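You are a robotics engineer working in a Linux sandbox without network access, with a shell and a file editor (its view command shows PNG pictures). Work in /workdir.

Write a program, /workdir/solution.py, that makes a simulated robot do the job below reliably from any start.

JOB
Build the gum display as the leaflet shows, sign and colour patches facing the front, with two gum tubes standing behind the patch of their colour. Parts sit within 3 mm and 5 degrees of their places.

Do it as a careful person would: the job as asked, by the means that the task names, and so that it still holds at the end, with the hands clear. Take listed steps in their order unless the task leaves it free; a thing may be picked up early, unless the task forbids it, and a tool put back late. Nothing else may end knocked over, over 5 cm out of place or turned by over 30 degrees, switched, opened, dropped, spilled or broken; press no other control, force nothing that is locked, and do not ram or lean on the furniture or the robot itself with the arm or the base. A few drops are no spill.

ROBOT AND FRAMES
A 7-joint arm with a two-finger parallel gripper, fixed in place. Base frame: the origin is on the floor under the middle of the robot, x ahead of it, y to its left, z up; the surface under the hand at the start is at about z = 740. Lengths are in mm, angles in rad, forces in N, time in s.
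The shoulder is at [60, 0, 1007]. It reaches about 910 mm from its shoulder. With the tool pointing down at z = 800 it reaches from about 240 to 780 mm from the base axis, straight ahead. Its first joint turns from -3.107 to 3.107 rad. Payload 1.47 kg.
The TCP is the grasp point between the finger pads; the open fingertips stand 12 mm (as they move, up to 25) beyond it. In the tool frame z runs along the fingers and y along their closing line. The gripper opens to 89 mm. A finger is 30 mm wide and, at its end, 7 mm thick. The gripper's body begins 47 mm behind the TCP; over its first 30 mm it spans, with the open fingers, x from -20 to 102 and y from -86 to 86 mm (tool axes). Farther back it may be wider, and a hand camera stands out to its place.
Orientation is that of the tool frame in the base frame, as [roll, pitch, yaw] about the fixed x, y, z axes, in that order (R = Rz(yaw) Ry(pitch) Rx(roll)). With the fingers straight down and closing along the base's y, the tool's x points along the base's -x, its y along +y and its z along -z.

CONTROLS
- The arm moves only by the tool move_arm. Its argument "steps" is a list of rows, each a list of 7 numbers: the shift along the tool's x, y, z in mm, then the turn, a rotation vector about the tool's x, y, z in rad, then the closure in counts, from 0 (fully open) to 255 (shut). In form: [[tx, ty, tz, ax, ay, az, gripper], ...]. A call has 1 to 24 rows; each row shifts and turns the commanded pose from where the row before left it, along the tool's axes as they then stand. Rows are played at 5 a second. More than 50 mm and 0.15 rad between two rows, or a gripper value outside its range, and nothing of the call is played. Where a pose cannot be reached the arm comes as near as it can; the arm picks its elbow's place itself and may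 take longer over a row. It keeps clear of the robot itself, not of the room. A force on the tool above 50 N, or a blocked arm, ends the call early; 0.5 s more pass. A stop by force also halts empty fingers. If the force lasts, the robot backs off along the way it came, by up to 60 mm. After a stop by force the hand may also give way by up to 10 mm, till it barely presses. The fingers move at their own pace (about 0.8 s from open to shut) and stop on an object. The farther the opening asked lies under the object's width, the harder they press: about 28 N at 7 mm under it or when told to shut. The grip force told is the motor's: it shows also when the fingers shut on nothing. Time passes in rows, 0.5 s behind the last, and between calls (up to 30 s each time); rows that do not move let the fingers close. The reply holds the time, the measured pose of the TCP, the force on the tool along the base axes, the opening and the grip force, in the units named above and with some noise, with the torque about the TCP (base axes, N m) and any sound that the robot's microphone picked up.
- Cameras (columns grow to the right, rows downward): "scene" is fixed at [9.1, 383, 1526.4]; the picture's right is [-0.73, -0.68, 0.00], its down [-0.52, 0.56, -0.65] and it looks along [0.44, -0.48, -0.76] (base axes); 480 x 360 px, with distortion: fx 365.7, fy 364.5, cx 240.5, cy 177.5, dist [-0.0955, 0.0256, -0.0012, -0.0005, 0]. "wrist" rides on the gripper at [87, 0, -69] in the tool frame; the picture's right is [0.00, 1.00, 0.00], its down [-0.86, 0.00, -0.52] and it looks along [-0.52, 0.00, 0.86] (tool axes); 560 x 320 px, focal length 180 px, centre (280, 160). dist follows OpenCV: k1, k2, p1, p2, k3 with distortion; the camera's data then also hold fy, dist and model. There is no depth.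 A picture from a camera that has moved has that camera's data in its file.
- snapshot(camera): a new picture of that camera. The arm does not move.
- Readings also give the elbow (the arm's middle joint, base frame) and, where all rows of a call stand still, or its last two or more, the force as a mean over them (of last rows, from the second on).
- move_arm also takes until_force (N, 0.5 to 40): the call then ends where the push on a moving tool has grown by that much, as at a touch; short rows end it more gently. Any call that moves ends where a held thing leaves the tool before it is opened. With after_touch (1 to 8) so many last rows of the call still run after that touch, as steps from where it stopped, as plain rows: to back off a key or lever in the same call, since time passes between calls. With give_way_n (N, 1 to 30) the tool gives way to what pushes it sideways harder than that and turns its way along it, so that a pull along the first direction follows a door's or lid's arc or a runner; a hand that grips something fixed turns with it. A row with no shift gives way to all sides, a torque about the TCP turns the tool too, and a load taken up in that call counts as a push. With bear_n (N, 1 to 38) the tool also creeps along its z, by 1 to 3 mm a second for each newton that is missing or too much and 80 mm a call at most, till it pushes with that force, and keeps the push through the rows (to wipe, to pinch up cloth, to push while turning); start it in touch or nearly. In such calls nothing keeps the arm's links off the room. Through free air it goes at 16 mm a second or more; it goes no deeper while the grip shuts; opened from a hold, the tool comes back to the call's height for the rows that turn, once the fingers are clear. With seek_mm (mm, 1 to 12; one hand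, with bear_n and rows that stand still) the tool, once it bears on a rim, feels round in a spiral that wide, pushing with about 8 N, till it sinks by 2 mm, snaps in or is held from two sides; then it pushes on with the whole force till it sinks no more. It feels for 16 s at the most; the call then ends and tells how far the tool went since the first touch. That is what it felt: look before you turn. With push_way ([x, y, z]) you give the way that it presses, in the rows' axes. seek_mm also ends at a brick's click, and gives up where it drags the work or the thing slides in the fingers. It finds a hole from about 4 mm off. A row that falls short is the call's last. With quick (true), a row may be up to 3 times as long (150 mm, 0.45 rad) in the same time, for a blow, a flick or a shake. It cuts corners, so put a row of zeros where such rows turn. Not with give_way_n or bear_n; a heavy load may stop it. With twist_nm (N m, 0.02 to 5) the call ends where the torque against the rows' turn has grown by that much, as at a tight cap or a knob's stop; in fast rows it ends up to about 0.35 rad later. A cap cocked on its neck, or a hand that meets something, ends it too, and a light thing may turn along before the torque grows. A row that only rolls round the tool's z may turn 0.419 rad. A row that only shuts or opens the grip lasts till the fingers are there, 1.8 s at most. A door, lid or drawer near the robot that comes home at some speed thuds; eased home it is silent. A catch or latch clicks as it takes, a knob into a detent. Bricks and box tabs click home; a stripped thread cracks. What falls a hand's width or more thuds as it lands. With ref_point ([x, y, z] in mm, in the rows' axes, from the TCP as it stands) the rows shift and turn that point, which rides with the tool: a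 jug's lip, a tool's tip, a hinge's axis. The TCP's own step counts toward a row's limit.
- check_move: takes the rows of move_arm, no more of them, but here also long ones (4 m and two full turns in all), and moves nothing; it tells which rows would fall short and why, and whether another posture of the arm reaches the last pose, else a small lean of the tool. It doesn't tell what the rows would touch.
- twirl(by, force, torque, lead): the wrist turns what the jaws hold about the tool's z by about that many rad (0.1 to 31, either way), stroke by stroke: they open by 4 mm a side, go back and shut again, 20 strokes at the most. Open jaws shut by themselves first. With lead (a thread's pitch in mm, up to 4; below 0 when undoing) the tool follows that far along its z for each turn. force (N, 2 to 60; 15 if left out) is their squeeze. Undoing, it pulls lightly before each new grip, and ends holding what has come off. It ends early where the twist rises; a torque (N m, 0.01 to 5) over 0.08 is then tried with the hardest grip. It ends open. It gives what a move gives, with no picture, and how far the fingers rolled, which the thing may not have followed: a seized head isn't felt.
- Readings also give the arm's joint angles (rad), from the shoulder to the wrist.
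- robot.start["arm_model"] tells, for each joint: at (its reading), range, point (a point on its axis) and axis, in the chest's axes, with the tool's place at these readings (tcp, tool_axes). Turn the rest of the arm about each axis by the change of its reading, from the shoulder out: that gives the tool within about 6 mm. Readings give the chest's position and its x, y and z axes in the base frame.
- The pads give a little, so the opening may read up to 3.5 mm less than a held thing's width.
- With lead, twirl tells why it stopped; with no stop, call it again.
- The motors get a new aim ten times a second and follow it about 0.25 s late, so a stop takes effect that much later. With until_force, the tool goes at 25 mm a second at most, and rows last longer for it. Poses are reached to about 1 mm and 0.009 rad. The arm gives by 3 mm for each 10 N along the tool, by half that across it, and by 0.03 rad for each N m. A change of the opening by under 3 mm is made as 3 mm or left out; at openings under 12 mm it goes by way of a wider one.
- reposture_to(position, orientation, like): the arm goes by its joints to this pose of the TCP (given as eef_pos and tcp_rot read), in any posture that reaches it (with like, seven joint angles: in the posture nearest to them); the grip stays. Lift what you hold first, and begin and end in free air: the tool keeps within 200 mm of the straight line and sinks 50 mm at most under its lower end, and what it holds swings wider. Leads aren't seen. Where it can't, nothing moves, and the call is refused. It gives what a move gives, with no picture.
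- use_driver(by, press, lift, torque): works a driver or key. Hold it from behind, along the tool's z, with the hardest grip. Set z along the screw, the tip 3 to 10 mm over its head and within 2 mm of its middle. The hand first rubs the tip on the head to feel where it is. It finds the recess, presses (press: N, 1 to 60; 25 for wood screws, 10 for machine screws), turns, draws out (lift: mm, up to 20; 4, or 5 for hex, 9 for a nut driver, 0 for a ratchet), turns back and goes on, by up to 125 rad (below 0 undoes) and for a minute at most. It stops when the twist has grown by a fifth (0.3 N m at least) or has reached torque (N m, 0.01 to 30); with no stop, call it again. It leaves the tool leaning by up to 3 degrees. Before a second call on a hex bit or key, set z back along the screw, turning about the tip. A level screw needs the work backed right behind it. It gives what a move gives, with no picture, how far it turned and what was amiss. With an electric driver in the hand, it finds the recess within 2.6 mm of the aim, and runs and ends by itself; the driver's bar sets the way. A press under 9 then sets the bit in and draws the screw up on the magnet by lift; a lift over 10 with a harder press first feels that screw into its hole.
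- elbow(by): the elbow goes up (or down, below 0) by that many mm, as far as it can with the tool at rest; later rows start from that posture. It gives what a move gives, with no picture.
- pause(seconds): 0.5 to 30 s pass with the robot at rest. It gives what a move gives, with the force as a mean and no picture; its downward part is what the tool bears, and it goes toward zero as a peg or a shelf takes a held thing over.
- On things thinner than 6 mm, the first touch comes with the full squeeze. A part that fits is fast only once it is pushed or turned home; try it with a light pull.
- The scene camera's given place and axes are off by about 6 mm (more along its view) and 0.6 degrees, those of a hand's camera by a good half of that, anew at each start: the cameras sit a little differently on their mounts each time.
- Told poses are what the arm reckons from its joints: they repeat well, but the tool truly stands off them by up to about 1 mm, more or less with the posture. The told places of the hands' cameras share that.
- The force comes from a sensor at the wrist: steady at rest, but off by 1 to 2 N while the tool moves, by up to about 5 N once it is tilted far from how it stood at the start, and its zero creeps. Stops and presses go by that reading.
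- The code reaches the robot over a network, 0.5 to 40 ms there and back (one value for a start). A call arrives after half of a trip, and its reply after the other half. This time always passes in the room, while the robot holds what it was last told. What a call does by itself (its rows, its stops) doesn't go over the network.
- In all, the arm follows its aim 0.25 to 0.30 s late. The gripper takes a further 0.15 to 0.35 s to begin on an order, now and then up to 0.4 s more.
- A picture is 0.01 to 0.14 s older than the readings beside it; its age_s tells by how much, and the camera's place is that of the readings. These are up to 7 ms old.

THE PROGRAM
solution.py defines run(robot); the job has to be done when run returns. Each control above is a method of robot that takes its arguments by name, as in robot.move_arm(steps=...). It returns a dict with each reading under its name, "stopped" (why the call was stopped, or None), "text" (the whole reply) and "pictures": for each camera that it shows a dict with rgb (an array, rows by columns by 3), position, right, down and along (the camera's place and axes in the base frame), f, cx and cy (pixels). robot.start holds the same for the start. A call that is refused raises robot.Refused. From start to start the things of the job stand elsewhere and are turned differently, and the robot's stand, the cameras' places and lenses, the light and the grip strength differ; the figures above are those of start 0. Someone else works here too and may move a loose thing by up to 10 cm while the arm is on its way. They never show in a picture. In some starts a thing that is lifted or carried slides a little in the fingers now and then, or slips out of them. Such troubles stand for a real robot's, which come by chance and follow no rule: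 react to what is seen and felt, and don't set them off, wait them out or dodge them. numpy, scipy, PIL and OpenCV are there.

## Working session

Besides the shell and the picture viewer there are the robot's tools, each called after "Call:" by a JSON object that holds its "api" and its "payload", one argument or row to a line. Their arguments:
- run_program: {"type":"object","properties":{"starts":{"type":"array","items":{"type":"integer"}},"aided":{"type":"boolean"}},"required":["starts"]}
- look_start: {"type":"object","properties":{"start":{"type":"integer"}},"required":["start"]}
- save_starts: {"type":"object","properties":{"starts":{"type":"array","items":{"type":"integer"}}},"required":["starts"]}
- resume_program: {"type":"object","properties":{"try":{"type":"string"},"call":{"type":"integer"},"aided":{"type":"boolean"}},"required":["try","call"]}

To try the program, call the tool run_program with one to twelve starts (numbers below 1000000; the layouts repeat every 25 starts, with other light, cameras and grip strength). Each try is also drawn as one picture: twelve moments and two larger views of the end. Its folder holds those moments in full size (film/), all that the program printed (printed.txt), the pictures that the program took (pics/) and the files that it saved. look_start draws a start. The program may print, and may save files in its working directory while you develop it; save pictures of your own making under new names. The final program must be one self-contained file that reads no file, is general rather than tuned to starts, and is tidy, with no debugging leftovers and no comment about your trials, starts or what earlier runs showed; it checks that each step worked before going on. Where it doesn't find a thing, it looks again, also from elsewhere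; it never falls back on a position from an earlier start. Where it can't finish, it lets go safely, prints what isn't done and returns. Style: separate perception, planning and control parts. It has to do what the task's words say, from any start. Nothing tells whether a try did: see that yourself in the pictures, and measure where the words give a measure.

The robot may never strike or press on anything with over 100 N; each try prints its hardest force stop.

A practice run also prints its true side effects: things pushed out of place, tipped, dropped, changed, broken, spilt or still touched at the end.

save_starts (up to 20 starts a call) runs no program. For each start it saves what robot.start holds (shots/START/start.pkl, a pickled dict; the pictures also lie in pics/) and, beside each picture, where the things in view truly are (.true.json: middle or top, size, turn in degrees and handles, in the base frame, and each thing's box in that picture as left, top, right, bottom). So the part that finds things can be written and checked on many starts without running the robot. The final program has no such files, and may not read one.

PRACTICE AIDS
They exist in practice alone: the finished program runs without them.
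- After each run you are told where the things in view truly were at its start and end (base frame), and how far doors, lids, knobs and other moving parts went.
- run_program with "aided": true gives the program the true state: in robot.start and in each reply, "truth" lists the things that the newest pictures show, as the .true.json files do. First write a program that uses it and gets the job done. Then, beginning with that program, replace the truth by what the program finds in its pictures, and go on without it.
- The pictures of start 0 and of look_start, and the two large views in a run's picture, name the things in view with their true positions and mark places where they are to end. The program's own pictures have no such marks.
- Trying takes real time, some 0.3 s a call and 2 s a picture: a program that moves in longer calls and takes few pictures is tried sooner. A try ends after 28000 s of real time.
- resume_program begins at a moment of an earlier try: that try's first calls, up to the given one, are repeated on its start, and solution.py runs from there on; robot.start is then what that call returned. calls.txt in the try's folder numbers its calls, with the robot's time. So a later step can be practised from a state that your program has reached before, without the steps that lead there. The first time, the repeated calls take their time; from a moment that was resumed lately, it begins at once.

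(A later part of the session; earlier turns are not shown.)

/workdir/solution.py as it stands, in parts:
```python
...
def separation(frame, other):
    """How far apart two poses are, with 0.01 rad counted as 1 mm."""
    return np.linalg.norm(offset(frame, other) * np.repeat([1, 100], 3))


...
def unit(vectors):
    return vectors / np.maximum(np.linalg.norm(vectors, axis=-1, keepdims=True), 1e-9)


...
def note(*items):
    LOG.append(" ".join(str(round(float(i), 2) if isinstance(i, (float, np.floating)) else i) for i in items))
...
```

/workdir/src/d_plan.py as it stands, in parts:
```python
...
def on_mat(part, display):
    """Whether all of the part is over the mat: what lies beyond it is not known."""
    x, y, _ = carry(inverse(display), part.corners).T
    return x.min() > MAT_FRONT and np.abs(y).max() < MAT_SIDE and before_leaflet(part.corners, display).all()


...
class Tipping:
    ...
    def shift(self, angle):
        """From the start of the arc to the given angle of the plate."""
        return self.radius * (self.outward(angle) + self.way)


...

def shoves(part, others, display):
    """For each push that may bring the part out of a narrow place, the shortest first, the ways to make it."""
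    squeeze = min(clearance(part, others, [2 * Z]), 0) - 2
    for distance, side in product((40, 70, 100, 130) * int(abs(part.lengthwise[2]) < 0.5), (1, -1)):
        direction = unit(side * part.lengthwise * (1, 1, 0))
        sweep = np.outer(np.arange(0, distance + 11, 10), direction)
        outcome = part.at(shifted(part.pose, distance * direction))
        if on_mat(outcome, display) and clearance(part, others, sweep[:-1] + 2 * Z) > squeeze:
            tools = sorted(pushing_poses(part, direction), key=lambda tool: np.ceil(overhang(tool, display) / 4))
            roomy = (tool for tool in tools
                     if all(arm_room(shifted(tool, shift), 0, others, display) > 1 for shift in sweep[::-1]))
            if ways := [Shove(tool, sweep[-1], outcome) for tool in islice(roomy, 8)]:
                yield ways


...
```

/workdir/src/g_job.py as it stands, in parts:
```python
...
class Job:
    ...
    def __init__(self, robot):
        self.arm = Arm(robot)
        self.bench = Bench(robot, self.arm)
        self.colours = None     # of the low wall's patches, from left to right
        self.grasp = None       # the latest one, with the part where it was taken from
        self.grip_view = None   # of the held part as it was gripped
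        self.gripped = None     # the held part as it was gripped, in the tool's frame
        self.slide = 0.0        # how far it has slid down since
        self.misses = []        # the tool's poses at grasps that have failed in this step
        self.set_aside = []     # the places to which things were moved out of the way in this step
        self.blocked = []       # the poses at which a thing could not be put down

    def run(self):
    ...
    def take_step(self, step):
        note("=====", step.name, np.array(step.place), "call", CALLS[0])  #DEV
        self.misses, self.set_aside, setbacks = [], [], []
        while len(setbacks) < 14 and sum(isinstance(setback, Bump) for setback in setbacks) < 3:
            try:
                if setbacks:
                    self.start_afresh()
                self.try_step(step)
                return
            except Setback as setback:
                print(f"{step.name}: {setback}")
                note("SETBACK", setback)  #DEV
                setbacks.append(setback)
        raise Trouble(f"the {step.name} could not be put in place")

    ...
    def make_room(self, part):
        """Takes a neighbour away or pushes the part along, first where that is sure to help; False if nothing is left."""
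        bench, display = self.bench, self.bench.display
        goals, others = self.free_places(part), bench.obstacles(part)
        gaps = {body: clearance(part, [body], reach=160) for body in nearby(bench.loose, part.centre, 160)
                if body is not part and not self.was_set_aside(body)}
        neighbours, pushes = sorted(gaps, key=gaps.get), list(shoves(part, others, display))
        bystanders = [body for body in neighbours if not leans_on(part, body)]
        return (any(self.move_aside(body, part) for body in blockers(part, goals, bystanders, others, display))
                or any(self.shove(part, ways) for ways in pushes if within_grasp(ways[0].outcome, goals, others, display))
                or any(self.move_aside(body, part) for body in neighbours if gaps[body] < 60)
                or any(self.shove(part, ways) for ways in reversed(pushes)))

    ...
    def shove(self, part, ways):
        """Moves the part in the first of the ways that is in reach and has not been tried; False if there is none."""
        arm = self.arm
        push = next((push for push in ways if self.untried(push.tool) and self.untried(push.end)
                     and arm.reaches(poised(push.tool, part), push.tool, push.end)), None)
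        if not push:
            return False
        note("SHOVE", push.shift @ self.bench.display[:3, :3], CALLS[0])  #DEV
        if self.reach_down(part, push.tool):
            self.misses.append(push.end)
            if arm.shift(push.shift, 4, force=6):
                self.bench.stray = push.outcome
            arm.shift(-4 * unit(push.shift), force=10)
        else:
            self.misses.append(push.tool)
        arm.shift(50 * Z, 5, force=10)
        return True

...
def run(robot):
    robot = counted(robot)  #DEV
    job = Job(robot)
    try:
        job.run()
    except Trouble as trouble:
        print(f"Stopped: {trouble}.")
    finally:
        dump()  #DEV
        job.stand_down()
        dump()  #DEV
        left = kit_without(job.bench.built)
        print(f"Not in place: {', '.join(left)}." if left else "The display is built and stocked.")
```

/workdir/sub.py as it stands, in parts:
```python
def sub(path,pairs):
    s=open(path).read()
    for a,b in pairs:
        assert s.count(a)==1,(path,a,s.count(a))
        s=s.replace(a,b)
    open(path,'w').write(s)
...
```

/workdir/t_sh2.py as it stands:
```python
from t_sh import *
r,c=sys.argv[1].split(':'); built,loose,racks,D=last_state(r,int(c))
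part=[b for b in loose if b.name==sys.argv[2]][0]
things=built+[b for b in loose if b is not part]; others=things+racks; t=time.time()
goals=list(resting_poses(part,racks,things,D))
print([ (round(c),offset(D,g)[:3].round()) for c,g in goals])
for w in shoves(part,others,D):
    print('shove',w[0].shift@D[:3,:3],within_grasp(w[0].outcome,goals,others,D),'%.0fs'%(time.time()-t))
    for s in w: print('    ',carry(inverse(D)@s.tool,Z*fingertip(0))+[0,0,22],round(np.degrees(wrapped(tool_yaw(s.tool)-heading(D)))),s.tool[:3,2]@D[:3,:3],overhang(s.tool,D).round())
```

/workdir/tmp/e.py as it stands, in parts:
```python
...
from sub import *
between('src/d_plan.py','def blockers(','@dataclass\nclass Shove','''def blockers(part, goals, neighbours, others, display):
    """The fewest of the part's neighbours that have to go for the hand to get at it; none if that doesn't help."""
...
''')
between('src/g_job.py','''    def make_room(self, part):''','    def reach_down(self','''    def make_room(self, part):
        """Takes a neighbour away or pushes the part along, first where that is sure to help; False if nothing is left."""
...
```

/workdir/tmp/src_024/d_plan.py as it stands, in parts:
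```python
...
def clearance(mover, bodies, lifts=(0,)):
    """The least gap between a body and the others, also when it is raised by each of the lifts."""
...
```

```bash
cd /workdir; grep "^found\|SETBACK\|^TIP\|^SHOVE\|^grasp\|=====\|   wall \|floor\|stopped" runs/062_start9/log.txt | cut -c1-170 | head -50
```

```text
found medium wall [-140.72  201.97   -6.61   -0.08   39.55    0.03] [366.59 306.02 787.32]
===== medium wall [0 0 0] call 236
SHOVE [  0.04 -50.     0.  ] 240
   floor -2.5 [0.1, 0.5, 0.6]
   stopped: 245 stopped in row 5: touch [270.1 381.2 796.6] [-0.7, 1.2, 0.4] 0.0
SETBACK room had to be made round it
found medium wall [-140.76  199.9    -6.64   -0.09   39.14    0.2 ] [367.83 304.86 787.43]
SHOVE [  0.19 -50.     0.  ] 271
   floor -2.27 [0.0, 0.4, 0.4]
   stopped: 276 stopped in row 4: touch [270.  381.3 796.5] [-1.0, 1.4, 0.6] 0.0
SETBACK room had to be made round it
found medium wall [-141.19  199.44   -6.52   -0.17   39.26    0.12] [367.88 304.7  787.51]
SHOVE [  0.15 -50.     0.  ] 301
   floor -2.59 [-0.3, 0.0, 0.7]
   stopped: 306 stopped in row 6: touch [276.4 374.8 807.4] [-1.6, 1.1, 0.4] 0.0
SETBACK room had to be made round it
found medium wall [-142.44  199.8    -9.16    0.04   38.32    0.  ] [366.45 303.13 785.2 ]
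SHOVE [ -0.01 -50.     0.  ] 332
   floor -1.08 [-0.2, -0.3, 0.8]
   stopped: 337 stopped in row 6: touch [281.2 379.1 814.5] [-1.7, 1.5, 0.7] 0.0
SETBACK room had to be made round it
found medium wall [-121.53  199.74  -10.11   -0.08   18.93    0.1 ] [374.4  311.25 789.41]
SHOVE [  0.09 -50.     0.  ] 363
   floor -0.82 [0.2, -0.4, 0.8]
   stopped: 369 stopped in row 4: touch [273.5 381.8 797.8] [-0.9, 0.9, 0.5] 0.0
SETBACK room had to be made round it
found medium wall [-133.67  199.54  -10.89   -0.06   29.37   -0.07] [369.98 305.99 786.25]
SHOVE [ -0.07 -80.     0.  ] 409
   floor -1.81 [0.1, -0.3, 0.8]
   stopped: 414 stopped in row 6: touch [278.7 377.2 813.2] [-1.4, 1.4, 0.0] 0.0
SETBACK room had to be made round it
found medium wall [-142.22  200.49   -9.29    0.21   38.13   -0.1 ] [366.24 303.38 785.14]
SHOVE [ -0.22 -80.     0.  ] 440
   floor -2.68 [0.1, -0.1, 0.4]
   stopped: 445 stopped in row 4: touch [269.3 380.2 793.4] [-0.8, 0.8, 0.3] 0.0
SETBACK room had to be made round it
found medium wall [-141.55  199.87   -6.68   -0.13   39.79    0.06] [367.73 304.76 787.16]
SHOVE [  0.14 -80.     0.  ] 472
   floor -2.15 [0.2, -0.4, 1.1]
   stopped: 477 stopped in row 4: touch [270.9 381.9 796.4] [-0.6, 0.1, 0.1] 0.0
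SETBACK room had to be made round it
found medium wall [-140.8   200.16   -6.29   -0.1    39.43   -0.03] [367.76 304.74 787.68]
SHOVE [  0. -50.   0.] 503
   floor -1.4 [0.1, -0.7, 1.1]
   stopped: 508 stopped in row 6: touch [282.4 380.7 811.8] [-1.6, 0.5, 0.9] 0.0
SETBACK room had to be made round it
found medium wall [-141.1   199.95   -7.42    0.21   39.02   -0.1 ] [367.21 304.22 786.69]
SHOVE [ -0.23 -80.     0.  ] 536
   floor -1.92 [-0.3, -0.7, 1.1]
   stopped: 541 stopped in row 6: touch [276.1 374.9 807.9] [-1.1, 0.5, 1.1] 0.0
```

```bash
cd /workdir && cat t_nat.py; python3 t_nat.py 30 2>&1 | cut -c1-200 | tail -70
```

```text
import glob,re,numpy as np,sys
np.set_printoptions(precision=0,suppress=True)
for f in sorted(glob.glob('runs/*/log.txt')):
    if int(f.split('/')[1][:3])<int(sys.argv[1]): continue
    L=open(f).read().split('\n'); D=None; name=None
    for i,l in enumerate(L):
        if l.startswith('display '):
            m=re.match(r'display \[(.*?)\] (\S+)',l)
            if m: p=np.array(m[1].split(),float); a=np.radians(float(m[2])); R=np.array([[np.cos(a),-np.sin(a),0],[np.sin(a),np.cos(a),0],[0,0,1]]); D=(p,R)
        if l.startswith('====='): name=l[6:].split('[')[0][:22]
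        if 'slipped out' in l and l.startswith('SETBACK') and D:
            st=next((x for x in L[i-1:i-3:-1] if 'stopped' in x),'')
            m=re.search(r'\[(.*?)\]',st); t=(np.array(m[1].split(),float)-D[0])@D[1]+[0,0,22] if m else None
            nxt=next((x for x in L[i:] if x.startswith('found') or x.startswith('=====')),'-')
            mm=re.search(r'\[(.*?)\]',nxt) if nxt.startswith('found') else None
            print(f.split('/')[1],name.ljust(22),'tool',t,'->',np.array(mm[1].split(),float) if mm else 'LOST', st[11:60])
038_start103 lane divider           tool None -> [ -14. -152.  -18.    0.   -0.   -0.] 
038_start104 purple gum tube        tool [-145. -216.  292.] -> [ -99. -304.   -5.  -84.   58.   84.]  498 stopped in row 7: the held thing left the to
038_start109 teal gum tube          tool [-210. -214.  274.] -> LOST  535 stopped in row 6: the held thing left the to
038_start118 step block             tool [-33. 229. 143.] -> [-33. 230. -22.   0.  -0.   1.]  185 stopped in row 4: the held thing left the to
038_start118 teal gum tube          tool [-147. -148.  106.] -> [-139. -153.  -22.   -0.    0.   48.]  485 stopped in row 7: the held thing left the to
040_start200 lane divider           tool [-27. -14. 182.] -> [ -10. -118.  -20.   54.   -1.   -0.]  239 stopped in row 10: the held thing left the t
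040_start200 lane divider           tool [  -8. -181.  181.] -> [   1. -229.  -11.   -0.   -7.    0.]  311 stopped in row 8: the held thing left the to
040_start202 orange gum tube        tool [-104. -151.  310.] -> [-121. -212.  -22.    0.   -0.  -45.]  540 stopped in row 12: the held thing left the t
040_start205 orange gum tube        tool [-213.  -79.  299.] -> [-168.    7.   -3.   87.   59.  -83.]  413 stopped in row 7: the held thing left the to
040_start206 orange gum tube        tool [-212.  -69.  249.] -> [-162.   -8.   -5.   92.   51.  -92.]  426 stopped in row 5: the held thing left the to
040_start211 white gum tube         tool [-203. -139.  308.] -> LOST  737 stopped in row 7: the held thing left the to
040_start214 lane divider           tool [ 17. -98. 181.] -> [ -13. -191.   -3.  -90.   -1.    1.]  273 stopped in row 10: the held thing left the t
040_start216 teal gum tube          tool [-84. -11. 307.] -> [-106.  -65.  -22.   -0.   -0.   31.]  571 stopped in row 14: the held thing left the t
045_start300 lane divider           tool [ 20. -99. 179.] -> [  -9. -146.   -6.   -0.    0.   -0.]  388 stopped in row 8: the held thing left the to
045_start301 purple gum tube        tool [ -83. -149.  203.] -> [-111. -192.  -22.   -0.   -0.   88.]  681 stopped in row 7: the held thing left the to
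045_start303 lane divider           tool [ -38. -152.   71.] -> [ -15. -152.  -18.    0.   -0.   -0.]  605 stopped in row 7: the held thing left the to
046_start308 side panel             tool [  -3. -158.  182.] -> [ -15. -190.  -18.    0.   -0.    0.]  73 stopped in row 5: the held thing left the too
046_start311 step block             tool [-33. 230.  53.] -> [-33. 230. -22.   0.  -0.  -0.]  142 stopped in row 8: touch [462.7 133.8 801.8] 
058_start317 teal gum tube          tool [-92. -21. 227.] -> [-115.  -79.  -22.    0.   -0.  -32.]  510 stopped in row 10: the held thing left the t
058_start317 white gum tube         tool [-213. -149.  110.] -> [-205. -152.  -22.    0.   -0.  -70.]  635 stopped in row 6: the held thing left the to
058_start321 lane divider           tool [  18. -135.  172.] -> [  42. -265.   -4.  -82.    1.   -1.]  285 stopped in row 7: the held thing left the to
058_start321 white gum tube         tool [-214. -147.  116.] -> [-205. -151.  -22.   -0.    0.  -45.]  858 stopped in row 7: the held thing left the to
059_start104 white gum tube         tool [-213. -148.  113.] -> [-205. -151.  -22.    0.   -0.  -85.]  618 stopped in row 7: the held thing left the to
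059_start316 orange gum tube        tool [-106. -182.  193.] -> [-114. -231.  -22.   -0.    0.    0.]  1139 stopped in row 7: the held thing left the t
059_start6 side panel             tool [  -7. -246.  192.] -> [ -12. -311.  -18.    0.    0.   -2.]  120 stopped in row 5: the held thing left the to
059_start6 orange gum tube        tool [-162.  -51.  193.] -> [-170.  -59.   -5.   81.   61.  -81.]  469 stopped in row 6: the held thing left the to
059_start6 white gum tube         tool [-155. -125.  176.] -> [-178. -141.  -22.   -0.   -0.  -45.]  765 stopped in row 6: the held thing left the to
059_start8 teal gum tube          tool [-166. -144.  204.] -> [-197. -198.   -5.  109.   31. -109.]  564 stopped in row 6: the held thing left the to
059_start9 medium wall            tool [-121.  176.  175.] -> [-142.  202.   -9.  -60.    0. -170.]  208 stopped in row 5: the held thing left the to
059_start9 medium wall            tool [-106.  150.  121.] -> [-93. 203.  -6.  -0.   0.   0.]  645 stopped in row 5: the held thing left the to
```

```bash
cd /workdir && cat src/b_edges.py
```

```text
# ======================================================================================
# Perception: pictures, and fitting known shapes to their edges
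# ======================================================================================

HUES = {  # middle and half width of the hue in degrees, least saturation
    "red": (2, 17, 0.42), "orange": (38, 17, 0.62), "yellow": (48, 15, 0.5),
    "teal": (162, 30, 0.35), "blue": (221, 24, 0.3), "purple": (298, 28, 0.3),
}


def ramp(value, zero, one):
    return np.clip((value - zero) / (one - zero), 0, 1)


def likeness(rgb, colour, grey):
    """How much each pixel looks like the colour, from 0 to 1; grey is the mat's colour."""
    balanced = np.float32(rgb * (grey.mean() / grey))
    hue, saturation, value = cv2.split(cv2.cvtColor(balanced, cv2.COLOR_RGB2HSV))
    if colour in HUES:
        middle, width, least = HUES[colour]
        apart = np.abs((hue - middle + 180) % 360 - 180)
        return ramp(apart, width, 0.6 * width) * ramp(saturation, 0.65 * least, least)
    brightness = np.log(np.maximum(value, 1) / grey.mean())
    if colour == "black":
        return ramp(brightness, -0.2, -1.0) * ramp(saturation, 0.6, 0.4)
    return ramp(brightness, -0.2, 0.35) * ramp(saturation, 0.35, 0.22)


def pixels(image, places):
    """The image's values at places between its pixels."""
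    places = np.float32(places)
    grid = places.reshape(len(places), -1, 2)
    values = cv2.remap(image, grid[..., 0], grid[..., 1], cv2.INTER_LINEAR, borderMode=cv2.BORDER_REPLICATE)
    return values.reshape(places.shape[:-1] + image.shape[2:])


def told_place(picture):
    axes = np.array([picture["right"], picture["down"], picture["along"]], float).T
    return pose(picture["position"], Rotation.from_matrix(axes).as_matrix())


class View:
    """A picture with its camera's pose (x right, y down, z along) and the hand that shows in it."""

    LIP = 44  # rows of the hand camera's picture that its housing may cover
    FAR = 5000.0

    def __init__(self, picture, place, hand_body=None, grey=None):
        self.rgb = np.float32(picture["rgb"])
        self.focal = np.array([picture["f"], picture.get("fy", picture["f"])])
        self.centre = np.array([picture["cx"], picture["cy"]]) - 0.5
        self.lens = picture.get("dist")
        self.place = place
        self.hand = hand_body
        self.grey = np.median(self.rgb.reshape(-1, 3), axis=0) if grey is None else grey
        self.maps = {}

    @property
    def eye(self):
        return self.place[:3, 3]

    @cached_property
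    def tones(self):
        """The picture on a scale on which dark and bright edges have a like contrast."""
        return 16 * np.sqrt(self.rgb + 8)

    def likeness(self, colour):
        if colour not in self.maps:
            self.maps[colour] = likeness(cv2.GaussianBlur(self.rgb, (0, 0), 0.6), colour, self.grey)
        return self.maps[colour]

    def prominence(self, colour):
        """How much each pixel stands out in the colour. White has to be brighter than the greys round it."""
        if colour != "white":
            return ramp(self.likeness(colour), 0, 0.4 if colour == "black" else 1)
        levels = np.log(cv2.GaussianBlur(self.rgb, (0, 0), 0.8) / self.grey + 1e-3)
        brightness = levels.max(axis=2)
        neutral = ramp(brightness - levels.min(axis=2), 0.22, 0.13) * ramp(levels[..., 1] - levels[..., 2], 0.1, 0.06)
        usual = np.median(np.r_[brightness[(neutral * self.open_pixels > 0.5) & (brightness > -0.3)], 0])
        white = np.float32(neutral * ramp(brightness - usual, 0, 0.3))
        return cv2.morphologyEx(white, cv2.MORPH_CLOSE, np.ones((5, 5), np.uint8))

    def project(self, points):
        """The pixels of points, and whether they lie in the picture."""
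        local = carry(inverse(self.place), points)
        flat = local[..., :2] / np.maximum(local[..., 2:], 1.0)
        spread = (flat ** 2).sum(axis=-1, keepdims=True)
        inside = local[..., 2] > 10
        if self.lens is not None:
            k1, k2, p1, p2, k3 = self.lens
            inside &= spread[..., 0] < 1.2 * ((self.centre / self.focal) ** 2).sum() + 0.2
            flat = (flat * (1 + spread * (k1 + spread * (k2 + spread * k3)) + 2 * flat @ [[p2], [p1]])
                    + spread * [p2, p1])
        places = flat * self.focal + self.centre
        size = np.array(self.rgb.shape[1::-1]) - (0, self.LIP if self.hand else 0)
        return places, inside & ((places > 2) & (places < size - 3)).all(axis=-1)

    def pull(self, points, normals):
        """How many pixels each point moves along its normal for a mm along x, y and z."""
        local = carry(inverse(self.place), points)
        flat = normals * self.focal / local[:, 2:]
        return np.c_[flat, -(flat * local[:, :2]).sum(axis=1) / local[:, 2]] @ self.place[:3, :3].T

    def hides(self, body, points, grow):
        """Which of the points the body covers."""
        back = inverse(body.pose)
        eye, local = carry(back, self.eye), carry(back, points)
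        near = np.flatnonzero(body.shape.box.blocks(eye, local, grow))
        hidden = np.zeros(len(points), bool)
        for solid in body.shape.solids:
            if len(near) and solid.distance(eye[None])[0] > 3 + grow or grow < 0:
                hidden[near] |= solid.blocks(eye, local[near], grow)
        return hidden

    def depth(self, points):
        return (points - self.eye) @ self.place[:3, 2]

    def nearest(self, bodies, margin):
        """For each pixel, a depth up to which none of the bodies comes within the margin of it."""
        depths = np.full(self.rgb.shape[:2], self.FAR, np.float32)
        pieces = [carry(body.pose, solid.corners) for body in bodies for solid in body.shape.solids]
        for corners in sorted(pieces, key=lambda corners: -self.depth(corners).min()):
            if (least := self.depth(corners).min()) > 10:
                outline = np.int32(np.clip(self.project(corners)[0], -3000, 3000))
                cv2.fillConvexPoly(depths, cv2.convexHull(outline), float(least))
        return cv2.erode(depths, np.ones((2 * margin + 1,) * 2, np.uint8))

    def free_of(self, bodies, margin):
        """1 where the picture shows none of the bodies within that many pixels, else 0."""
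        return np.float32(self.nearest(bodies, margin) == self.FAR)

    @cached_property
    def open_pixels(self):
        return self.free_of([self.hand] * bool(self.hand), 6)


class Traces:
    """Points on the edges of a body that a view should show, with the picture across each."""

    STEP = 0.25

    def __init__(self, view, body, scenery, reach, spacing=3.5):
        self.view = view
        table = body.shape.samples
        sight = carry(inverse(body.pose), view.eye) - table["point"]
        shown = [(table[face] * sight).sum(axis=1) > 0 for face in ("face", "other_face")]
        profile = shown[0] != shown[1]
        rows = np.flatnonzero((profile | shown[0] & ~table["round"]) & (table["point"][:, 2] > body.sunk))
        points = carry(body.pose, table["point"][rows])
        places, inside = view.project(points)
        inside[inside] = ~view.hides(body, points[inside], -0.05)
        for other in scenery + [view.hand] * bool(view.hand):
            inside[inside] = ~view.hides(other, points[inside], 1.2)
        rows, points, places = rows[inside], points[inside], places[inside]

        axes = body.pose[:3, :3]
        run = (view.project(points + 0.1 * table["tangent"][rows] @ axes.T)[0] - places) * 10
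        scale = np.linalg.norm(run, axis=1)
        normals = unit(np.c_[-run[:, 1], run[:, 0]])
        outward = (table["face"][rows] + table["other_face"][rows]) @ axes.T
        normals[(view.pull(points, normals) * outward).sum(axis=1) < 0] *= -1
        stride = np.maximum(np.round(spacing / (Shape.SPACING * scale + 1e-3)), 1)
        keep = (table["rank"][rows] % stride == 0) & (table["margin"][rows] * scale > 1.6)
        self.crowded = self._crowded(places, normals, table["edge"][rows])[keep]
        self.points, self.places, self.normals = points[keep], places[keep], normals[keep]
        self.profile = profile[rows][keep]
        self.trust = self._trust(self.normals, table["edge"][rows][keep])
        self.steps = np.arange(-reach - 2, reach + 2.01, self.STEP)
        self.strength = self._strength(body.shape.colour) if len(self) else np.zeros((0, len(self.steps)))

    def __len__(self):
        return len(self.points)

    @staticmethod
    def _crowded(places, normals, edges):
        """Points with another edge so close beside them that the two blur into one."""
        crowded = np.zeros(len(places), bool)
        first, second = cKDTree(places).query_pairs(3.5, output_type="ndarray").T
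        apart = np.abs(((places[first] - places[second]) * normals[first]).sum(axis=1))
        parallel = np.abs((normals[first] * normals[second]).sum(axis=1)) > 0.9
        close = (edges[first] != edges[second]) & parallel & (apart > 0.45) & (apart < 2.2)
        crowded[first[close]] = crowded[second[close]] = True
        return crowded

    @staticmethod
    def _trust(normals, edges):
        """A weight for each point: the points of one straight stretch share their errors."""
        stretch = 16 * edges + np.rint(np.arctan2(normals[:, 1], normals[:, 0]) * 4 / np.pi) % 8
        _, member, size = np.unique(stretch, return_inverse=True, return_counts=True)
        return 1 / (1 + size[member] / 6)

    def _strength(self, colour):
        """The contrast at each step along the normals, where the body's colour lies inside."""
        line = self.places[:, None] + self.steps[:, None] * self.normals[:, None]
        beside = np.c_[-self.normals[:, 1], self.normals[:, 0]][:, None]
        tones = np.mean([pixels(self.view.tones, line + k * beside) for k in (-1, 0, 1)], axis=0)
        slope = gaussian_filter1d(tones, 0.6 / self.STEP, axis=1, order=1) / self.STEP
        strength = np.linalg.norm(slope, axis=2)
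        if colour in HUES:
            inner = pixels(self.view.likeness(colour), line - 1.5 * self.normals[:, None])
            strength *= gaussian_filter1d(ramp(inner, 0.0, 0.3), 1.5 / self.STEP, axis=1) > 0.25
        return strength

    def peaks(self, reach, about=0.0):
        """For each point the step to the best edge within reach of about, and whether there is one."""
        middle = self.strength[:, 1:-1]
        summit = (middle >= self.strength[:, :-2]) & (middle > self.strength[:, 2:]) & (middle > 4.5)
        summit &= (self.strength[:, :-2] > 0) & (self.strength[:, 2:] > 0)
        steps = self.steps[1:-1] - np.reshape(about, (-1, 1))
        merit = np.where(summit & (np.abs(steps) <= reach), middle * np.exp(-(steps / reach) ** 2), 0)
        best, row = merit.argmax(axis=1) + 1, np.arange(len(self))
        left, top, right = (self.strength[row, best + k] for k in (-1, 0, 1))
        fine = (left - right) / (2 * np.minimum(left - 2 * top + right, -1e-6))
        return self.steps[best] + self.STEP * np.clip(fine, -1, 1), merit.max(axis=1, initial=0) > 0

    def slopes(self, frame):
        """How far each point moves across its edge for a twist of the frame that carries it."""
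        pull = self.view.pull(self.points, self.normals)
        return np.c_[pull @ frame[:3, :3], np.cross(self.points - frame[:3, 3], pull) @ frame[:3, :3]]


def robust_step(slopes, misses, trust, drift, spread, scale):
    """The least-squares step for edge misses with outliers, and for a prior on each unknown."""
    step = np.zeros(len(spread))
    for width in scale * np.array([4, 2, 1.5, 1, 1, 1]):
        weights = trust / (1 + ((misses - slopes @ step) / width) ** 2) ** 2 / 0.35 ** 2
        normal = slopes.T @ (slopes * weights[:, None]) + np.diag(1 / spread ** 2)
        step = np.linalg.solve(normal, slopes.T @ (weights * misses) - drift / spread ** 2)
    return step, np.linalg.inv(normal)


@dataclass
class Fit:
    pose: np.ndarray
    support: float      # the share of edge points found, with weight on those that run crosswise
    count: int          # how many edge points were found
    expected: int       # how many should have shown
    doubt: np.ndarray   # the covariance of the pose, as a twist along its own axes


def trace_all(views, bodies, scenery, reach, spacing=3.5):
    traces = [Traces(view, body, [other for other in bodies if other is not body] + scenery, reach, spacing)
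              for view in views for body in bodies]
    return [trace for trace in traces if len(trace)]


def search(views, bodies, scenery, frame, ranges, reach):
    """The frame at which the bodies' edges gather most contrast, out of a grid of twists.

    ranges maps an axis of the twist to the values to try on it."""
    traces = trace_all(views, bodies, scenery, reach, spacing=6)
    if not traces:
        return frame
    grid = np.stack(np.meshgrid(*ranges.values(), indexing="ij"), axis=-1).reshape(-1, len(ranges))
    score = np.zeros(len(grid))
    for trace in traces:
        strength = gaussian_filter1d(trace.strength / (trace.strength + 10), 0.6 / Traces.STEP, axis=1)
        strength[:, [0, -1]] = np.median(strength)
        places = (trace.slopes(frame)[:, list(ranges)] @ grid.T - trace.steps[0]) / Traces.STEP
        columns = np.clip(np.rint(places).astype(int), 0, len(trace.steps) - 1)
        score += np.take_along_axis(strength, columns, axis=1).sum(axis=0)
    twist = np.zeros(6)
    twist[list(ranges)] = grid[score.argmax()]
    return nudged(frame, twist)


def fit(views, bodies, scenery, frame, spread, start=None, reaches=(2.5, 1.5, 1.2)):
    """Moves bodies that are fixed to a frame till their edges lie on those in the views.

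    spread tells how far the frame is expected to lie from where it is given. Blur makes
    outlines look a little wider or narrower than they are; that swell is a seventh unknown."""
    spread, current = np.asarray(spread, float), frame if start is None else start
    for reach in reaches:
        traces = trace_all(views, moved(bodies, frame, current), scenery, reach)
        if not traces:
            return Fit(current, 0.0, 0, 0, np.diag(spread ** 2))
        misses, found = (np.concatenate(column) for column in zip(*(t.peaks(reach) for t in traces)))
        slopes = np.vstack([np.c_[trace.slopes(current), trace.profile] for trace in traces])
        trust = np.concatenate([trace.trust for trace in traces])
        clear = ~np.concatenate([trace.crowded for trace in traces])
        use = found & clear
        step, doubt = robust_step(slopes[use], misses[use], trust[use], np.r_[offset(frame, current), 0],
                                  np.r_[spread, 0.4], reach / 2.5)
        current = nudged(current, step[:6])
        good = use & (np.abs(misses - slopes @ step) < 0.85)
        says = (unit(slopes[:, :3]) ** 2)[:, :2]
        says = np.c_[says > 2 * says[:, ::-1], np.ones(len(says))]
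        shares = (good @ says + 1) / (clear @ says + 2)
        count, expected, support = int(good.sum()), int(clear.sum()), float(shares[2] + shares.min()) / 2
        SHARES[:] = shares  #DEV
    return Fit(current, support, count, expected, doubt[:6, :6])
```

```bash
cd /workdir && cat src/c_find.py
```

```text
# ======================================================================================
# Perception: finding things
# ======================================================================================

class Chart:
    """Views laid flat onto level slices of a square region, to spot the tops of upright things."""

    def __init__(self, views, centre, radius, cell=2.0):
        self.views, self.cell, self.ballots = views, cell, {}
        ticks = np.arange(-radius, radius + cell, cell)
        self.ground = np.stack(np.meshgrid(ticks, ticks, indexing="ij"), axis=-1) + centre[:2]

    def slice(self, colour, height):
        """Per cell: the likeness to the colour, and the direction of edges beside that colour.

        The direction is a complex number with twice the angle of the edge's normal."""
        points = np.dstack([self.ground, np.full(self.ground.shape[:2], height)])
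        seen, like, edges = 0, 0, 0
        for view in self.views:
            places, inside = view.project(points)
            steepness = unit(view.eye - points)[..., 2]
            weight = inside * pixels(view.open_pixels, places) * ramp(steepness, 0.4, 0.7)
            tones = pixels(view.tones, places)
            slope = cv2.Sobel(tones, -1, 0, 1, scale=1 / 8) + 1j * cv2.Sobel(tones, -1, 1, 0, scale=1 / 8)
            near = pixels(view.likeness(colour), places)
            edge = (slope ** 2).sum(axis=2) / ((np.abs(slope) ** 2).sum(axis=2) + 7 ** 2)
            seen, like = seen + weight, like + weight * near
            edges = edges + weight * edge * cv2.dilate(near, np.ones((5, 5), np.uint8))
        seen = np.maximum(seen, min(1.5, 0.7 * len(self.views)))
        return like / seen, np.complex64(gaussian_filter(edges / seen, 0.6))

    def votes(self, shape, floor):
        """The places of the shape's top, its yaws, and how well each pair fits the edges."""
        points, normals, probe = shape.crown
        levels, layer = np.unique(np.round((points[:, 2] - probe[2]) / 6) * 6 + probe[2], return_inverse=True)
        likes, edges = zip(*(self.slice(shape.colour, floor + level) for level in levels))
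        cells = np.argwhere(likes[np.abs(levels - probe[2]).argmin()] > 0.25)
        border = int(np.linalg.norm(points - probe, axis=1).max() / self.cell) + 2
        edges = np.pad(np.array(edges), ((0, 0), (border, border), (border, border)))
        yaws = np.arange(0, shape.period, min(2 / border, 0.1)) if shape.period else np.zeros(1)
        origins = np.ravel_multi_index((0, *(cells + border).T), edges.shape)[:, None]
        scores = []
        for yaw in yaws:
            steps = np.rint((points - probe) @ turn(Z * yaw).T / self.cell).astype(int)
            strides = (layer * edges.shape[1] + steps[:, 0]) * edges.shape[2] + steps[:, 1]
            directions = np.complex64(np.exp(-2j * (normals + yaw)) / len(points))
            scores.append((edges.ravel()[origins + strides] @ directions).real)
        return extruded(self.ground[tuple(cells.T)], 2, floor + probe[2]), yaws, np.array(scores)

    def candidates(self, shape, floor, count, taken=()):
        """The likeliest poses of a shape that stands at the floor's height, away from known bodies."""
        if (shape, floor) not in self.ballots:
            self.ballots[shape, floor] = self.votes(shape, floor)
        places, yaws, scores = self.ballots[shape, floor]
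        scores, poses = scores.copy(), []
        for body in taken:
            scores[:, body.shape.box.distance(carry(inverse(body.pose), places)) < 8] = 0
        while len(poses) < count and scores.max(initial=0) > 0.06:
            row, column = np.unravel_index(scores.argmax(), scores.shape)
            poses.append(upright(places[column], yaws[row]) @ pose(-shape.crown[2]))
            alike = np.abs(wrapped(yaws - yaws[row])) < 1.6
            scores[np.ix_(alike, np.linalg.norm(places - places[column], axis=1) < 14)] = 0
        return poses

    def find(self, name, mat, known):
        """The best fit of an upright part of that name that isn't known yet, or None."""
        shape, (lift, sunk) = SHAPES[name], footing(name)
        best, body = 0.42, None
        for guess in self.candidates(shape, mat + lift, 3, known):
            views = sorted(self.views, key=lambda view: np.linalg.norm(view.eye - guess[:3, 3]))[:6]
            trial = Body(name, shape, guess, sunk)
            result = locate(views, trial, known, 4)
            note("   ", name, result.pose[:3, 3], np.degrees(heading(result.pose)), result.support, result.count)  #DEV
            trial = trial.at(result.pose)
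            if result.support > best and result.count > 25 and not any(overlap(trial, other) for other in known):
                best, body = result.support, trial
        return body


def overlap(body, other):
    """Whether two bodies claim the same room."""
    inner = carry(body.pose, 0.2 * body.shape.middle + 0.8 * body.shape.skin[::5])
    return (other.shape.hull.distance(carry(inverse(other.pose), inner)) < 3).mean() > 0.1


def locate(views, body, scenery, slack, rise=0.2):
    """Fits an upright body whose place is known to within the slack, and its height to within the rise."""
    span = np.abs(body.shape.bounds[1][:2]).max()
    steps = np.linspace(-slack, slack, 2 * int(slack / 1.2) + 1)
    ranges = {0: steps, 1: steps}
    if body.shape.period:
        ranges[5] = np.linspace(-1, 1, 11) * min(slack / span, 0.15)
    scale = max(view.focal[0] / np.linalg.norm(view.eye - body.position) for view in views)
    start = search(views, [body], scenery, body.pose, ranges, np.ceil(2 * slack * scale) + 2)
    spread = (slack, slack, rise, 0.002, 0.002, slack / span if body.shape.period else 1e-4)
    return fit(views, [body], scenery, body.pose, spread, start)


class Haze:
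    """The room round a point, with how well the views agree on colours that no known thing explains."""

    CELL, RADIUS, HEIGHT = 3.0, 210.0, 180.0

    def __init__(self, views, colours, known, floor_point):
        self.corner = floor_point - (self.RADIUS, self.RADIUS, 3 * self.CELL)
        counts = np.int32(np.array([2 * self.RADIUS, 2 * self.RADIUS, self.HEIGHT]) / self.CELL)
        points = np.moveaxis(np.indices(counts), 0, -1) * self.CELL + self.corner
        parts, ayes, noes = [body for body in known if body.shape is not BASE], 0, 0
        for view in views:
            like = np.max([view.prominence(colour) for colour in colours], axis=0)
            unexplained = view.free_of([body for body in parts if body.shape.colour in colours], 2)
            if BASE.colour in colours:
                unexplained *= np.maximum(view.free_of(known[:1], 2), 1 - view.free_of(parts, 1))
            places, inside = view.project(points)
            in_front = view.depth(points) < pixels(view.nearest(parts, 1), places)
            ayes = ayes + inside * pixels(view.open_pixels * like * unexplained, places)
            noes = noes + inside * pixels(view.open_pixels * (1 - like), places) * in_front
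        density = (ayes / np.maximum(ayes + noes, 2)) ** 3 * before_leaflet(points, known[0].pose)
        self.density = np.pad(density[1:-1, 1:-1, 3:-1], ((1, 1), (1, 1), (3, 1)))
        ground = np.full(counts[:2], floor_point[2])
        for body in known:
            top = body.corners[:, 2].max()
            local = carry(inverse(body.pose), extruded(points[:, :, 0, :2].reshape(-1, 2), 2, body.centre[2]))
            under = body.shape.box.distance(local).reshape(ground.shape) < 25
            ground[under] = np.maximum(ground[under], top)
        self.headroom = points[..., 2] - ground[..., None]
        self.taken = np.zeros(counts)
        for body in [body for body in parts if body.shape.colour]:
            near = ((points > body.corners.min(axis=0)) & (points < body.corners.max(axis=0))).all(axis=-1)
            local = carry(inverse(body.pose), points[near])
            self.taken[near] += np.min([solid.distance(local) for solid in body.shape.solids], axis=0) < 0

    def scores(self, probes, places, rotations):
        """For each pose, how much denser the haze is at the inner probes than at the outer, if the pose can be."""
        points = probes[:, None] @ rotations.as_matrix().transpose(0, 2, 1) + places[:, None]
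        inner, outer = np.moveaxis(points - self.corner, -1, 1) / self.CELL
        contrast = map_coordinates(self.density, inner, order=1) - map_coordinates(self.density, outer, order=1)
        afloat = map_coordinates(self.headroom, (places - self.corner).T / self.CELL, order=0, mode="nearest") > 42
        return (contrast - 3 * map_coordinates(self.taken, inner, order=1)).mean(axis=1) - afloat

    def candidates(self, shape, count, chains=300):
        """The likeliest poses of the shape, by many random climbs from where the haze is dense."""
        random, cells = np.random.default_rng(0), np.argwhere((self.density > 0.35) & (self.headroom < 42))
        if not len(cells):
            return []
        table = shape.samples
        rows = random.choice(len(table["point"]), 90)
        points, outward = table["point"][rows] - shape.middle, unit(table["face"] + table["other_face"])[rows]
        probes = np.array([points - 3 * outward, points + 8 * outward])
        flips = Rotation.from_rotvec(np.pi * np.vstack([np.zeros((12, 3)), np.eye(3), np.eye(3)[shape.size.argmax()] / 2]))
        places = random.choice(cells, 40 * chains) * self.CELL + self.corner
        rotations = Rotation.from_quat(random.normal(size=(len(places), 4)))
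        scores = self.scores(probes, places, rotations)
        best = np.argsort(-scores)[:chains]
        places, rotations, scores = places[best], rotations[best], scores[best]
        for stride in np.geomspace(9, 0.7, 260):
            steps = random.normal(0, stride, (chains, 6)) * (random.random((chains, 6)) < 0.5)
            moves = places + rotations.apply(steps[:, :3])
            turns = rotations * flips[random.integers(len(flips), size=chains)] * Rotation.from_rotvec(steps[:, 3:] / 30)
            trials = self.scores(probes, moves, turns)
            better = trials > scores
            places[better], scores[better] = moves[better], trials[better]
            rotations = Rotation.from_quat(np.where(better[:, None], turns.as_quat(), rotations.as_quat()))
        poses = []
        for index in np.argsort(-scores):
            guess = pose(places[index], rotations[index].as_matrix()) @ pose(-shape.middle)
            if len(poses) < count and scores[index] > 0.1 and not any(same_pose(shape, guess, other) for other in poses):
                poses.append(guess)
                note("    guess", places[index], guess[:3, 2], scores[index])  #DEV
        return poses


def same_pose(shape, frame, other):
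    """Whether the shape looks much the same at both poses."""
    alike = np.diag(frame[:3, :3].T @ other[:3, :3])
    near = np.linalg.norm(carry(frame, shape.middle) - carry(other, shape.middle)) < 12
    return near and alike[2] > 0.95 and (not shape.period or (abs(alike[0]) if shape.period < 4 else alike[0]) > 0.95)


def settle(views, body, known, slack):
    """A body that may lie in any way within the slack of its given pose, as it fits the views, and that fit."""
    shape = body.shape
    if body.pose[2, 2] < -0.5 and body.kind in ("tube", "block", "sign"):  # their outlines hardly have an up and down
        body = body.at(body.pose @ shape.turned(np.pi * X))
    spread = slack * np.array([1, 1, 1, 0.024, 0.024, 0.024 if shape.period else 1e-5])
    reaches = [reach for reach in (12, 9, 7, 5, 3, 2, 1.5, 1.2) if reach <= slack]
    result = fit(views, [body], known, body.pose @ pose(shape.middle), spread, reaches=reaches)
    note("    fallen", result.pose[:3, 3], result.pose[:3, 2], result.support, result.count, result.expected)  #DEV
    return body.at(result.pose @ pose(-shape.middle)), result


def plausible(part, known, floor):
    """Whether the part rests on the floor or on a known body, and takes no room that is taken."""
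    corners = part.corners
    gaps = [body.shape.hull.distance(carry(inverse(body.pose), corners)).min() for body in known]
    twins = [body for body in known if body.shape is part.shape]
    return (min(gaps + [corners[:, 2].min() - floor, clearance(part, known)]) < 5
            and clearance(part, [body for body in known if body.shape.colour]) > -8
            and before_leaflet(part.centre, known[0].pose) and not any(overlap(part, twin) for twin in twins))


def guesses_for(views, former, known, floor_point):
    """Rough poses for a fallen part: its former one, its racks, and where its colour or its top shows."""
    shape = former.shape
    kin = [body for body in known if body.kind == former.kind]
    guesses = [former.pose] + [rack.pose for rack in kin if not rack.shape.colour]
    guesses += Haze(views, [shape.colour] + ["teal"] * (former.kind == "sign"), known, floor_point).candidates(shape, 12)
    chart = Chart(views, floor_point, Haze.RADIUS)
    for level in LEVELS[1:]:
        guesses += chart.candidates(shape, floor_point[2] + level - 2, 1, [body for body in kin if body.shape is shape])
    return guesses


def find_fallen(views, former, known, floor_point):
    """The part in whatever pose it has come to rest, or None; in doubt, the pose most like its former one.

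    The first of the known bodies is the base."""
    shape, random, trials = former.shape, np.random.default_rng(0), []
    guesses = guesses_for(views, former, known, floor_point)
    for slacks in ((5, 12), (12,), (7,)):
        for guess, slack in product(guesses, slacks):
            trial, result = settle(views, Body(former.name, shape, guess), known, slack)
            merit = result.support ** 3 * result.count * (1 + 0.04 * trial.pose[:3, 2] @ former.pose[:3, 2])
            if result.count > 40 and plausible(trial, known, floor_point[2]):
                trials.append((merit, trial, result))
        trials.sort(key=lambda trial: -trial[0])
        if not trials or trials[0][2].support > 0.8:
            break
        guesses = [swung(shifted(trial.pose, random.normal(0, 4, 3)), trial.centre, random.normal(0, 0.15, 3))
                   for _, trial, _ in trials[:4] * 3]
    part, free_fit = next(((trial, result) for _, trial, result in trials if result.support > 0.62), (None, None))
    note("    best", *[(round(t[2].support, 2), t[2].count) for t in trials[:1]])  #DEV
    if part and not shape.period and part.pose[2, 2] < 0.8:
        part.pose = lying_tube(views, part, known)
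    if part and (tilt := np.linalg.norm(levelling(part.pose))) < 0.3:
        flat, result = levelled(views, part, known, floor_point[2] + LEVELS)
        note("    tilt", np.degrees(tilt), free_fit.count, result.count, free_fit.support, result.support)  #DEV
        rests = np.abs(floor_point[2] + LEVELS - flat.corners[:, 2].min()).min() < 0.5
        enough = 0.62 if rests and clearance(part, known) > 4 else free_fit.support  # to be tilted it has to lean
        if tilt < 0.03 or result.count > 0.93 * free_fit.count or result.support > enough:
            return flat
    return part


def levelled(views, part, known, levels):
    """The part as resting on a face, on one of the levels if it is near one, and the fit of that."""
    frame = pose(part.centre)
    part = moved([part], frame, pose(part.centre, turn(levelling(part.pose))))[0]
    rise = min(levels - part.corners[:, 2].min(), key=abs)
    note("    rise", rise)  #DEV
    part = part.at(shifted(part.pose, Z * rise * (abs(rise) < 2.5)))
    result = fit(views, [part], known, frame, (2, 2, 0.1, 1e-5, 1e-5, 0.02))
    return moved([part], frame, result.pose)[0], result


def lying_tube(views, tube, known):
    """The tube's pose with its y axis level, and its foot at the end that is printed dark."""
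    axis = tube.pose[:3, 2]
    level = unit(np.cross(Z, axis))
    frame = pose(tube.position, np.c_[np.cross(level, axis), level, axis])
    arc = TUBE_RADIUS * np.array([(-np.cos(angle), np.sin(angle)) for angle in np.linspace(-0.9, 0.9, 13)])
    foot, cap = (carry(frame, prism(arc, 2, low, low + 3)) for low in (3, TUBE_HEIGHT - 6))
    contrast = 0.0
    for view in views:
        ends = [pixels(view.tones, view.project(end)[0]).mean(axis=1) for end in (foot, cap)]
        hidden = np.any([view.hides(body, end, 1.0) for body in known + [view.hand] for end in (foot, cap)], axis=0)
        contrast += (ends[1] - ends[0]) @ ~hidden
    note("    tube ends", contrast)  #DEV
    return frame if contrast > 0 else frame @ tube.shape.turned(np.pi * X)


def calibrate(sightings, mount, display):
    """The hand camera's pose on the tool and the display's pose that best explain the sightings.

    A sighting is a pose of the tool with the fit of the base in a picture taken from there."""
    arm_doubt = np.diag(np.repeat([0.3, 0.001], 3) ** 2)
    whiteners = [np.linalg.inv(np.linalg.cholesky(2 * seen.doubt + arm_doubt)) for _, seen in sightings]

    def misses(unknowns):
        new_mount, new_display = nudged(mount, unknowns[:6]), nudged(display, unknowns[6:])
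        rows = [unknowns[:6] / np.repeat([3.5, 0.007], 3), new_display[2, :2] / 0.001]
        for (tool, seen), whitener in zip(sightings, whiteners):
            rows.append(whitener @ offset(seen.pose, tool @ mount @ inverse(tool @ new_mount) @ new_display))
        return np.concatenate(rows)

    best = least_squares(misses, np.zeros(12), loss="soft_l1", f_scale=2, x_scale=np.tile(np.repeat([1, 0.005], 3), 2))
    note("calibration", best.x[:6] * [1, 1, 1, 1e3, 1e3, 1e3], "rms", np.sqrt(np.mean(misses(best.x) ** 2)))  #DEV
    return nudged(mount, best.x[:6]), nudged(display, best.x[6:])


def mat_colour(views, display):
    """The colour of the mat round the base, by which the other colours are judged."""
    ring = carry(display, [(x, y, -BASE_HEIGHT) for x in (BASE_FRONT - 20, BASE_BACK + 20) for y in range(-100, 101, 5)])
    return np.median(np.vstack([pixels(view.rgb, places)[inside]
                                for view in views for places, inside in [view.project(ring)]]), axis=0)


def face_colours(view, body, scenery, points, colours):
    """How much the given points of a body look like each of the colours, or None if they don't show."""
    points = carry(body.pose, points)
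    places, shown = view.project(points)
    for other in scenery + [body, view.hand]:
        shown &= ~view.hides(other, points, -0.2 if other is body else 1.0)
    if shown.mean() < 0.3:
        return None
    return np.array([pixels(view.likeness(colour), places[shown]).mean() for colour in colours])


def read_patches(view, wall, scenery):
    """The colours of the low wall's patches from left to right, if its front shows them all."""
    scores = []
    for lane in LANES:
        patch = [(-THICKNESS / 2, lane + y, PATCH_HEIGHT + z) for y in np.linspace(-13, 13, 9) for z in (-5, -2, 2, 5)]
        scores.append(face_colours(view, wall, scenery, patch, FLAVOURS))
    if any(score is None for score in scores):
        return None
    note("patches", np.array(scores))  #DEV
    rows, columns = linear_sum_assignment(np.array(scores), maximize=True)
    if np.sort(np.array(scores)[rows, columns])[1] < 0.15:
        return None
    return [FLAVOURS[column] for column in columns]


def read_print(view, sign, scenery):
    """Whether the sign's print is "upright" or "inverted" by where its zigzag border is; None on its back."""
    middle, top = (face_colours(view, sign, scenery, [(-1.5, y, z) for y in range(-95, 96, 3) for z in band], ["teal"])
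                   for band in ((22, 30, 42, 50), (62, 64, 66)))
    note("sign green", middle, top)  #DEV
    if middle is None or top is None or middle[0] < 0.2:
        return None
    return "upright" if top[0] > 0.6 * middle[0] else "inverted"


def slide_between(before, after, held):
    """How far a held body has slid down in the fingers from one view to the other, by the look of its top."""
    shape, across = held.shape, unit(held.pose[1, :3] * (1, 1, 0))
    if shape.period:
        across = across.round()
    along = np.cross(Z, across)
    ticks = np.arange(-1, 1, 0.005) * ((shape.hull.corners @ along).max() + 6)
    sides = np.linspace(-1, 1, 11) * min((shape.hull.corners @ across).max() + 1.5, 6)
    grid = ticks[:, None, None] * along + sides[:, None] * across
    grid[..., 2] = shape.top(grid.reshape(-1, 3)).reshape(grid.shape[:2])
    slides = np.r_[0, np.arange(-5, 30, 0.25)]
    places, shown = before.project(carry(before.hand.pose @ held.pose, grid) - slides[:, None, None, None] * Z)
    shown = (shown & shown[0]).all(axis=2)

    def features(view, spots):
        tones = pixels(view.tones, spots)[..., 3:8, :].mean(axis=-2)
        step = ticks[1] - ticks[0]
        slope = np.linalg.norm(gaussian_filter1d(tones, 0.6 / step, axis=1, order=1), axis=-1) / step
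        slope = slope / (slope + 8)
        return shown * (slope - gaussian_filter1d(slope, 4 / step, axis=1)), pixels(view.likeness(shape.colour), spots)

    (old, old_colour), (new, new_colour) = features(before, places[:1]), features(after, places)
    match = (old * new).sum(axis=1) / np.sqrt((old ** 2).sum(axis=1) * (new ** 2).sum(axis=1) + 1e-6)
    change = (shown * ((new_colour - old_colour) ** 2).mean(axis=2)).sum(axis=1) / (shown.sum(axis=1) + 1)
    matt = shape.colour in HUES and held.kind != "tube"  # glare can wash out the colour of a tube's lid
    merit = match - 5 * change * matt - 0.003 * np.abs(slides) - 0.2 * (np.abs(slides) > 1)
    note("   slide", slides[merit.argmax()], match[merit.argmax()], merit.max() - merit[0])  #DEV
    return max(slides[merit.argmax()], 0.0)
```

```bash
cd /workdir && python3 - <<'E'
from sub import *
sub('src/g_job.py',[
('''        self.blocked = []       # the poses at which a thing could not be put down
''','''        self.stuck = []         # the directions in which the part did not yield to a push in this step
        self.blocked = []       # the poses at which a thing could not be put down
'''),
('self.misses, self.set_aside, setbacks = [], [], []','self.misses, self.set_aside, self.stuck, setbacks = [], [], [], []'),
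('''        neighbours, pushes = sorted(gaps, key=gaps.get), list(shoves(part, others, display))
''','''        neighbours, pushes = sorted(gaps, key=gaps.get), list(shoves(part, others, display, self.stuck))
'''),
('''            if arm.shift(push.shift, 4, force=6):
                self.bench.stray = push.outcome
''','''            if arm.shift(push.shift, 4, force=6):
                self.bench.stray = push.outcome
            elif separation(arm.tool, push.tool) < 22:
                self.stuck.append(unit(push.shift))
'''),
('''    except Trouble as trouble:
        print(f"Stopped: {trouble}.")
''','''    except Exception as trouble:
        print(f"Stopped: {trouble}.")
        import traceback; note(traceback.format_exc())  #DEV
'''),
])
sub('src/d_plan.py',[
('def shoves(part, others, display):','def shoves(part, others, display, stuck):'),
('''        if on_mat(outcome, display) and clearance(part, others, sweep[:-1] + 2 * Z) > squeeze:
''','''        if (on_mat(outcome, display) and clearance(part, others, sweep[:-1] + 2 * Z) > squeeze
                and sum(direction @ other > 0.9 for other in stuck) < 2):
'''),
])
E
sed -i 's/shoves(part,others,D)/shoves(part,others,D,[])/' t_sh.py t_sh2.py
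./build.sh final; awk 'length>120{print FILENAME": "FNR": "length": "$0}' solution.py | wc -l; for f in src/[a-g]_*.py; do grep -v '#DEV' $f | awk -v f=$f 'length>120{print f": "length": "$0}'; done; python3 -m pyflakes solution.py 2>&1 | head
```

```text
19
src/c_find.py: 123:         flips = Rotation.from_rotvec(np.pi * np.vstack([np.zeros((12, 3)), np.eye(3), np.eye(3)[shape.size.argmax()] / 2]))
src/c_find.py: 121:             turns = rotations * flips[random.integers(len(flips), size=chains)] * Rotation.from_rotvec(steps[:, 3:] / 30)
src/c_find.py: 121:             if len(poses) < count and scores[index] > 0.1 and not any(same_pose(shape, guess, other) for other in poses):
src/c_find.py: 121:     guesses += Haze(views, [shape.colour] + ["teal"] * (former.kind == "sign"), known, floor_point).candidates(shape, 12)
src/c_find.py: 121:     ring = carry(display, [(x, y, -BASE_HEIGHT) for x in (BASE_FRONT - 20, BASE_BACK + 20) for y in range(-100, 101, 5)])
src/d_plan.py: 128: SHALLOW = dict(spots=(0,), depths=(7, 5), leans=(0.0,), spins=(np.pi / 4, -np.pi / 4, 0.0), berth=2.0)  # for between neighbours
src/d_plan.py: 125:         return shifted(self.tool, direction * max(55, (self.part.corners[:, 2].max() + 45 - self.tool[2, 3]) / direction[2]))
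src/d_plan.py: 121:     return all(clearance(hand(grasp.tool, opening), bodies) > -1 for opening in np.arange(grasp.width, grasp.opening, 8))
src/d_plan.py: 127:             tipping = Tipping(tool, way, 10 + run + rise, height * part.flat, part.at(pose(part.position + run * way, raised)))
src/d_plan.py: 121:     for body, yaw, (run, along) in product(racks + things[:1], np.arange(4) * np.pi / 2, ((24, 0), (40, -12), (40, 12))):
src/e_arm.py: 121:             self.reading = self.order(self.robot.reposture_to, position=position.tolist(), orientation=rotation.tolist(),
src/f_bench.py: 122:         floor = self.mat + (0 if held.kind == "tube" else TUBE_HEIGHT)  # the tubes are only watched when it is their turn
src/f_bench.py: 123:         return self.look(target, distance, [(yaw + np.pi + spin, lean) for spin in (0, 1.2, -1.2) for lean in (0.4, 0.15)])
src/f_bench.py: 122:         for yaw, lean in ((np.pi, 0.4), (np.pi / 2, 0.4), (np.pi / 2, 0), (np.pi, 0), (-np.pi / 2, 0), (-np.pi / 2, 0.4)):
src/g_job.py: 122:         """Takes a neighbour away or pushes the part along, first where that is sure to help; False if nothing is left."""
src/g_job.py: 122:                 or any(self.shove(part, ways) for ways in pushes if within_grasp(ways[0].outcome, goals, others, display))
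src/g_job.py: 136:         if self.reach_down(part, tipping.tool) and not arm.shift((tipping.run + 12) * tipping.way, 1, force=6 if tipping.radius else 4):
src/g_job.py: 123:         """Sets the part down at a free place, upright if it can; away from a wanted part and the base, if one is given."""
src/g_job.py: 123:             goals = [(cost - clearance(bench.assembly()[0], [part.at(goal)], reach=150) / 50, goal) for cost, goal in goals
python3.13: No module named pyflakes
```

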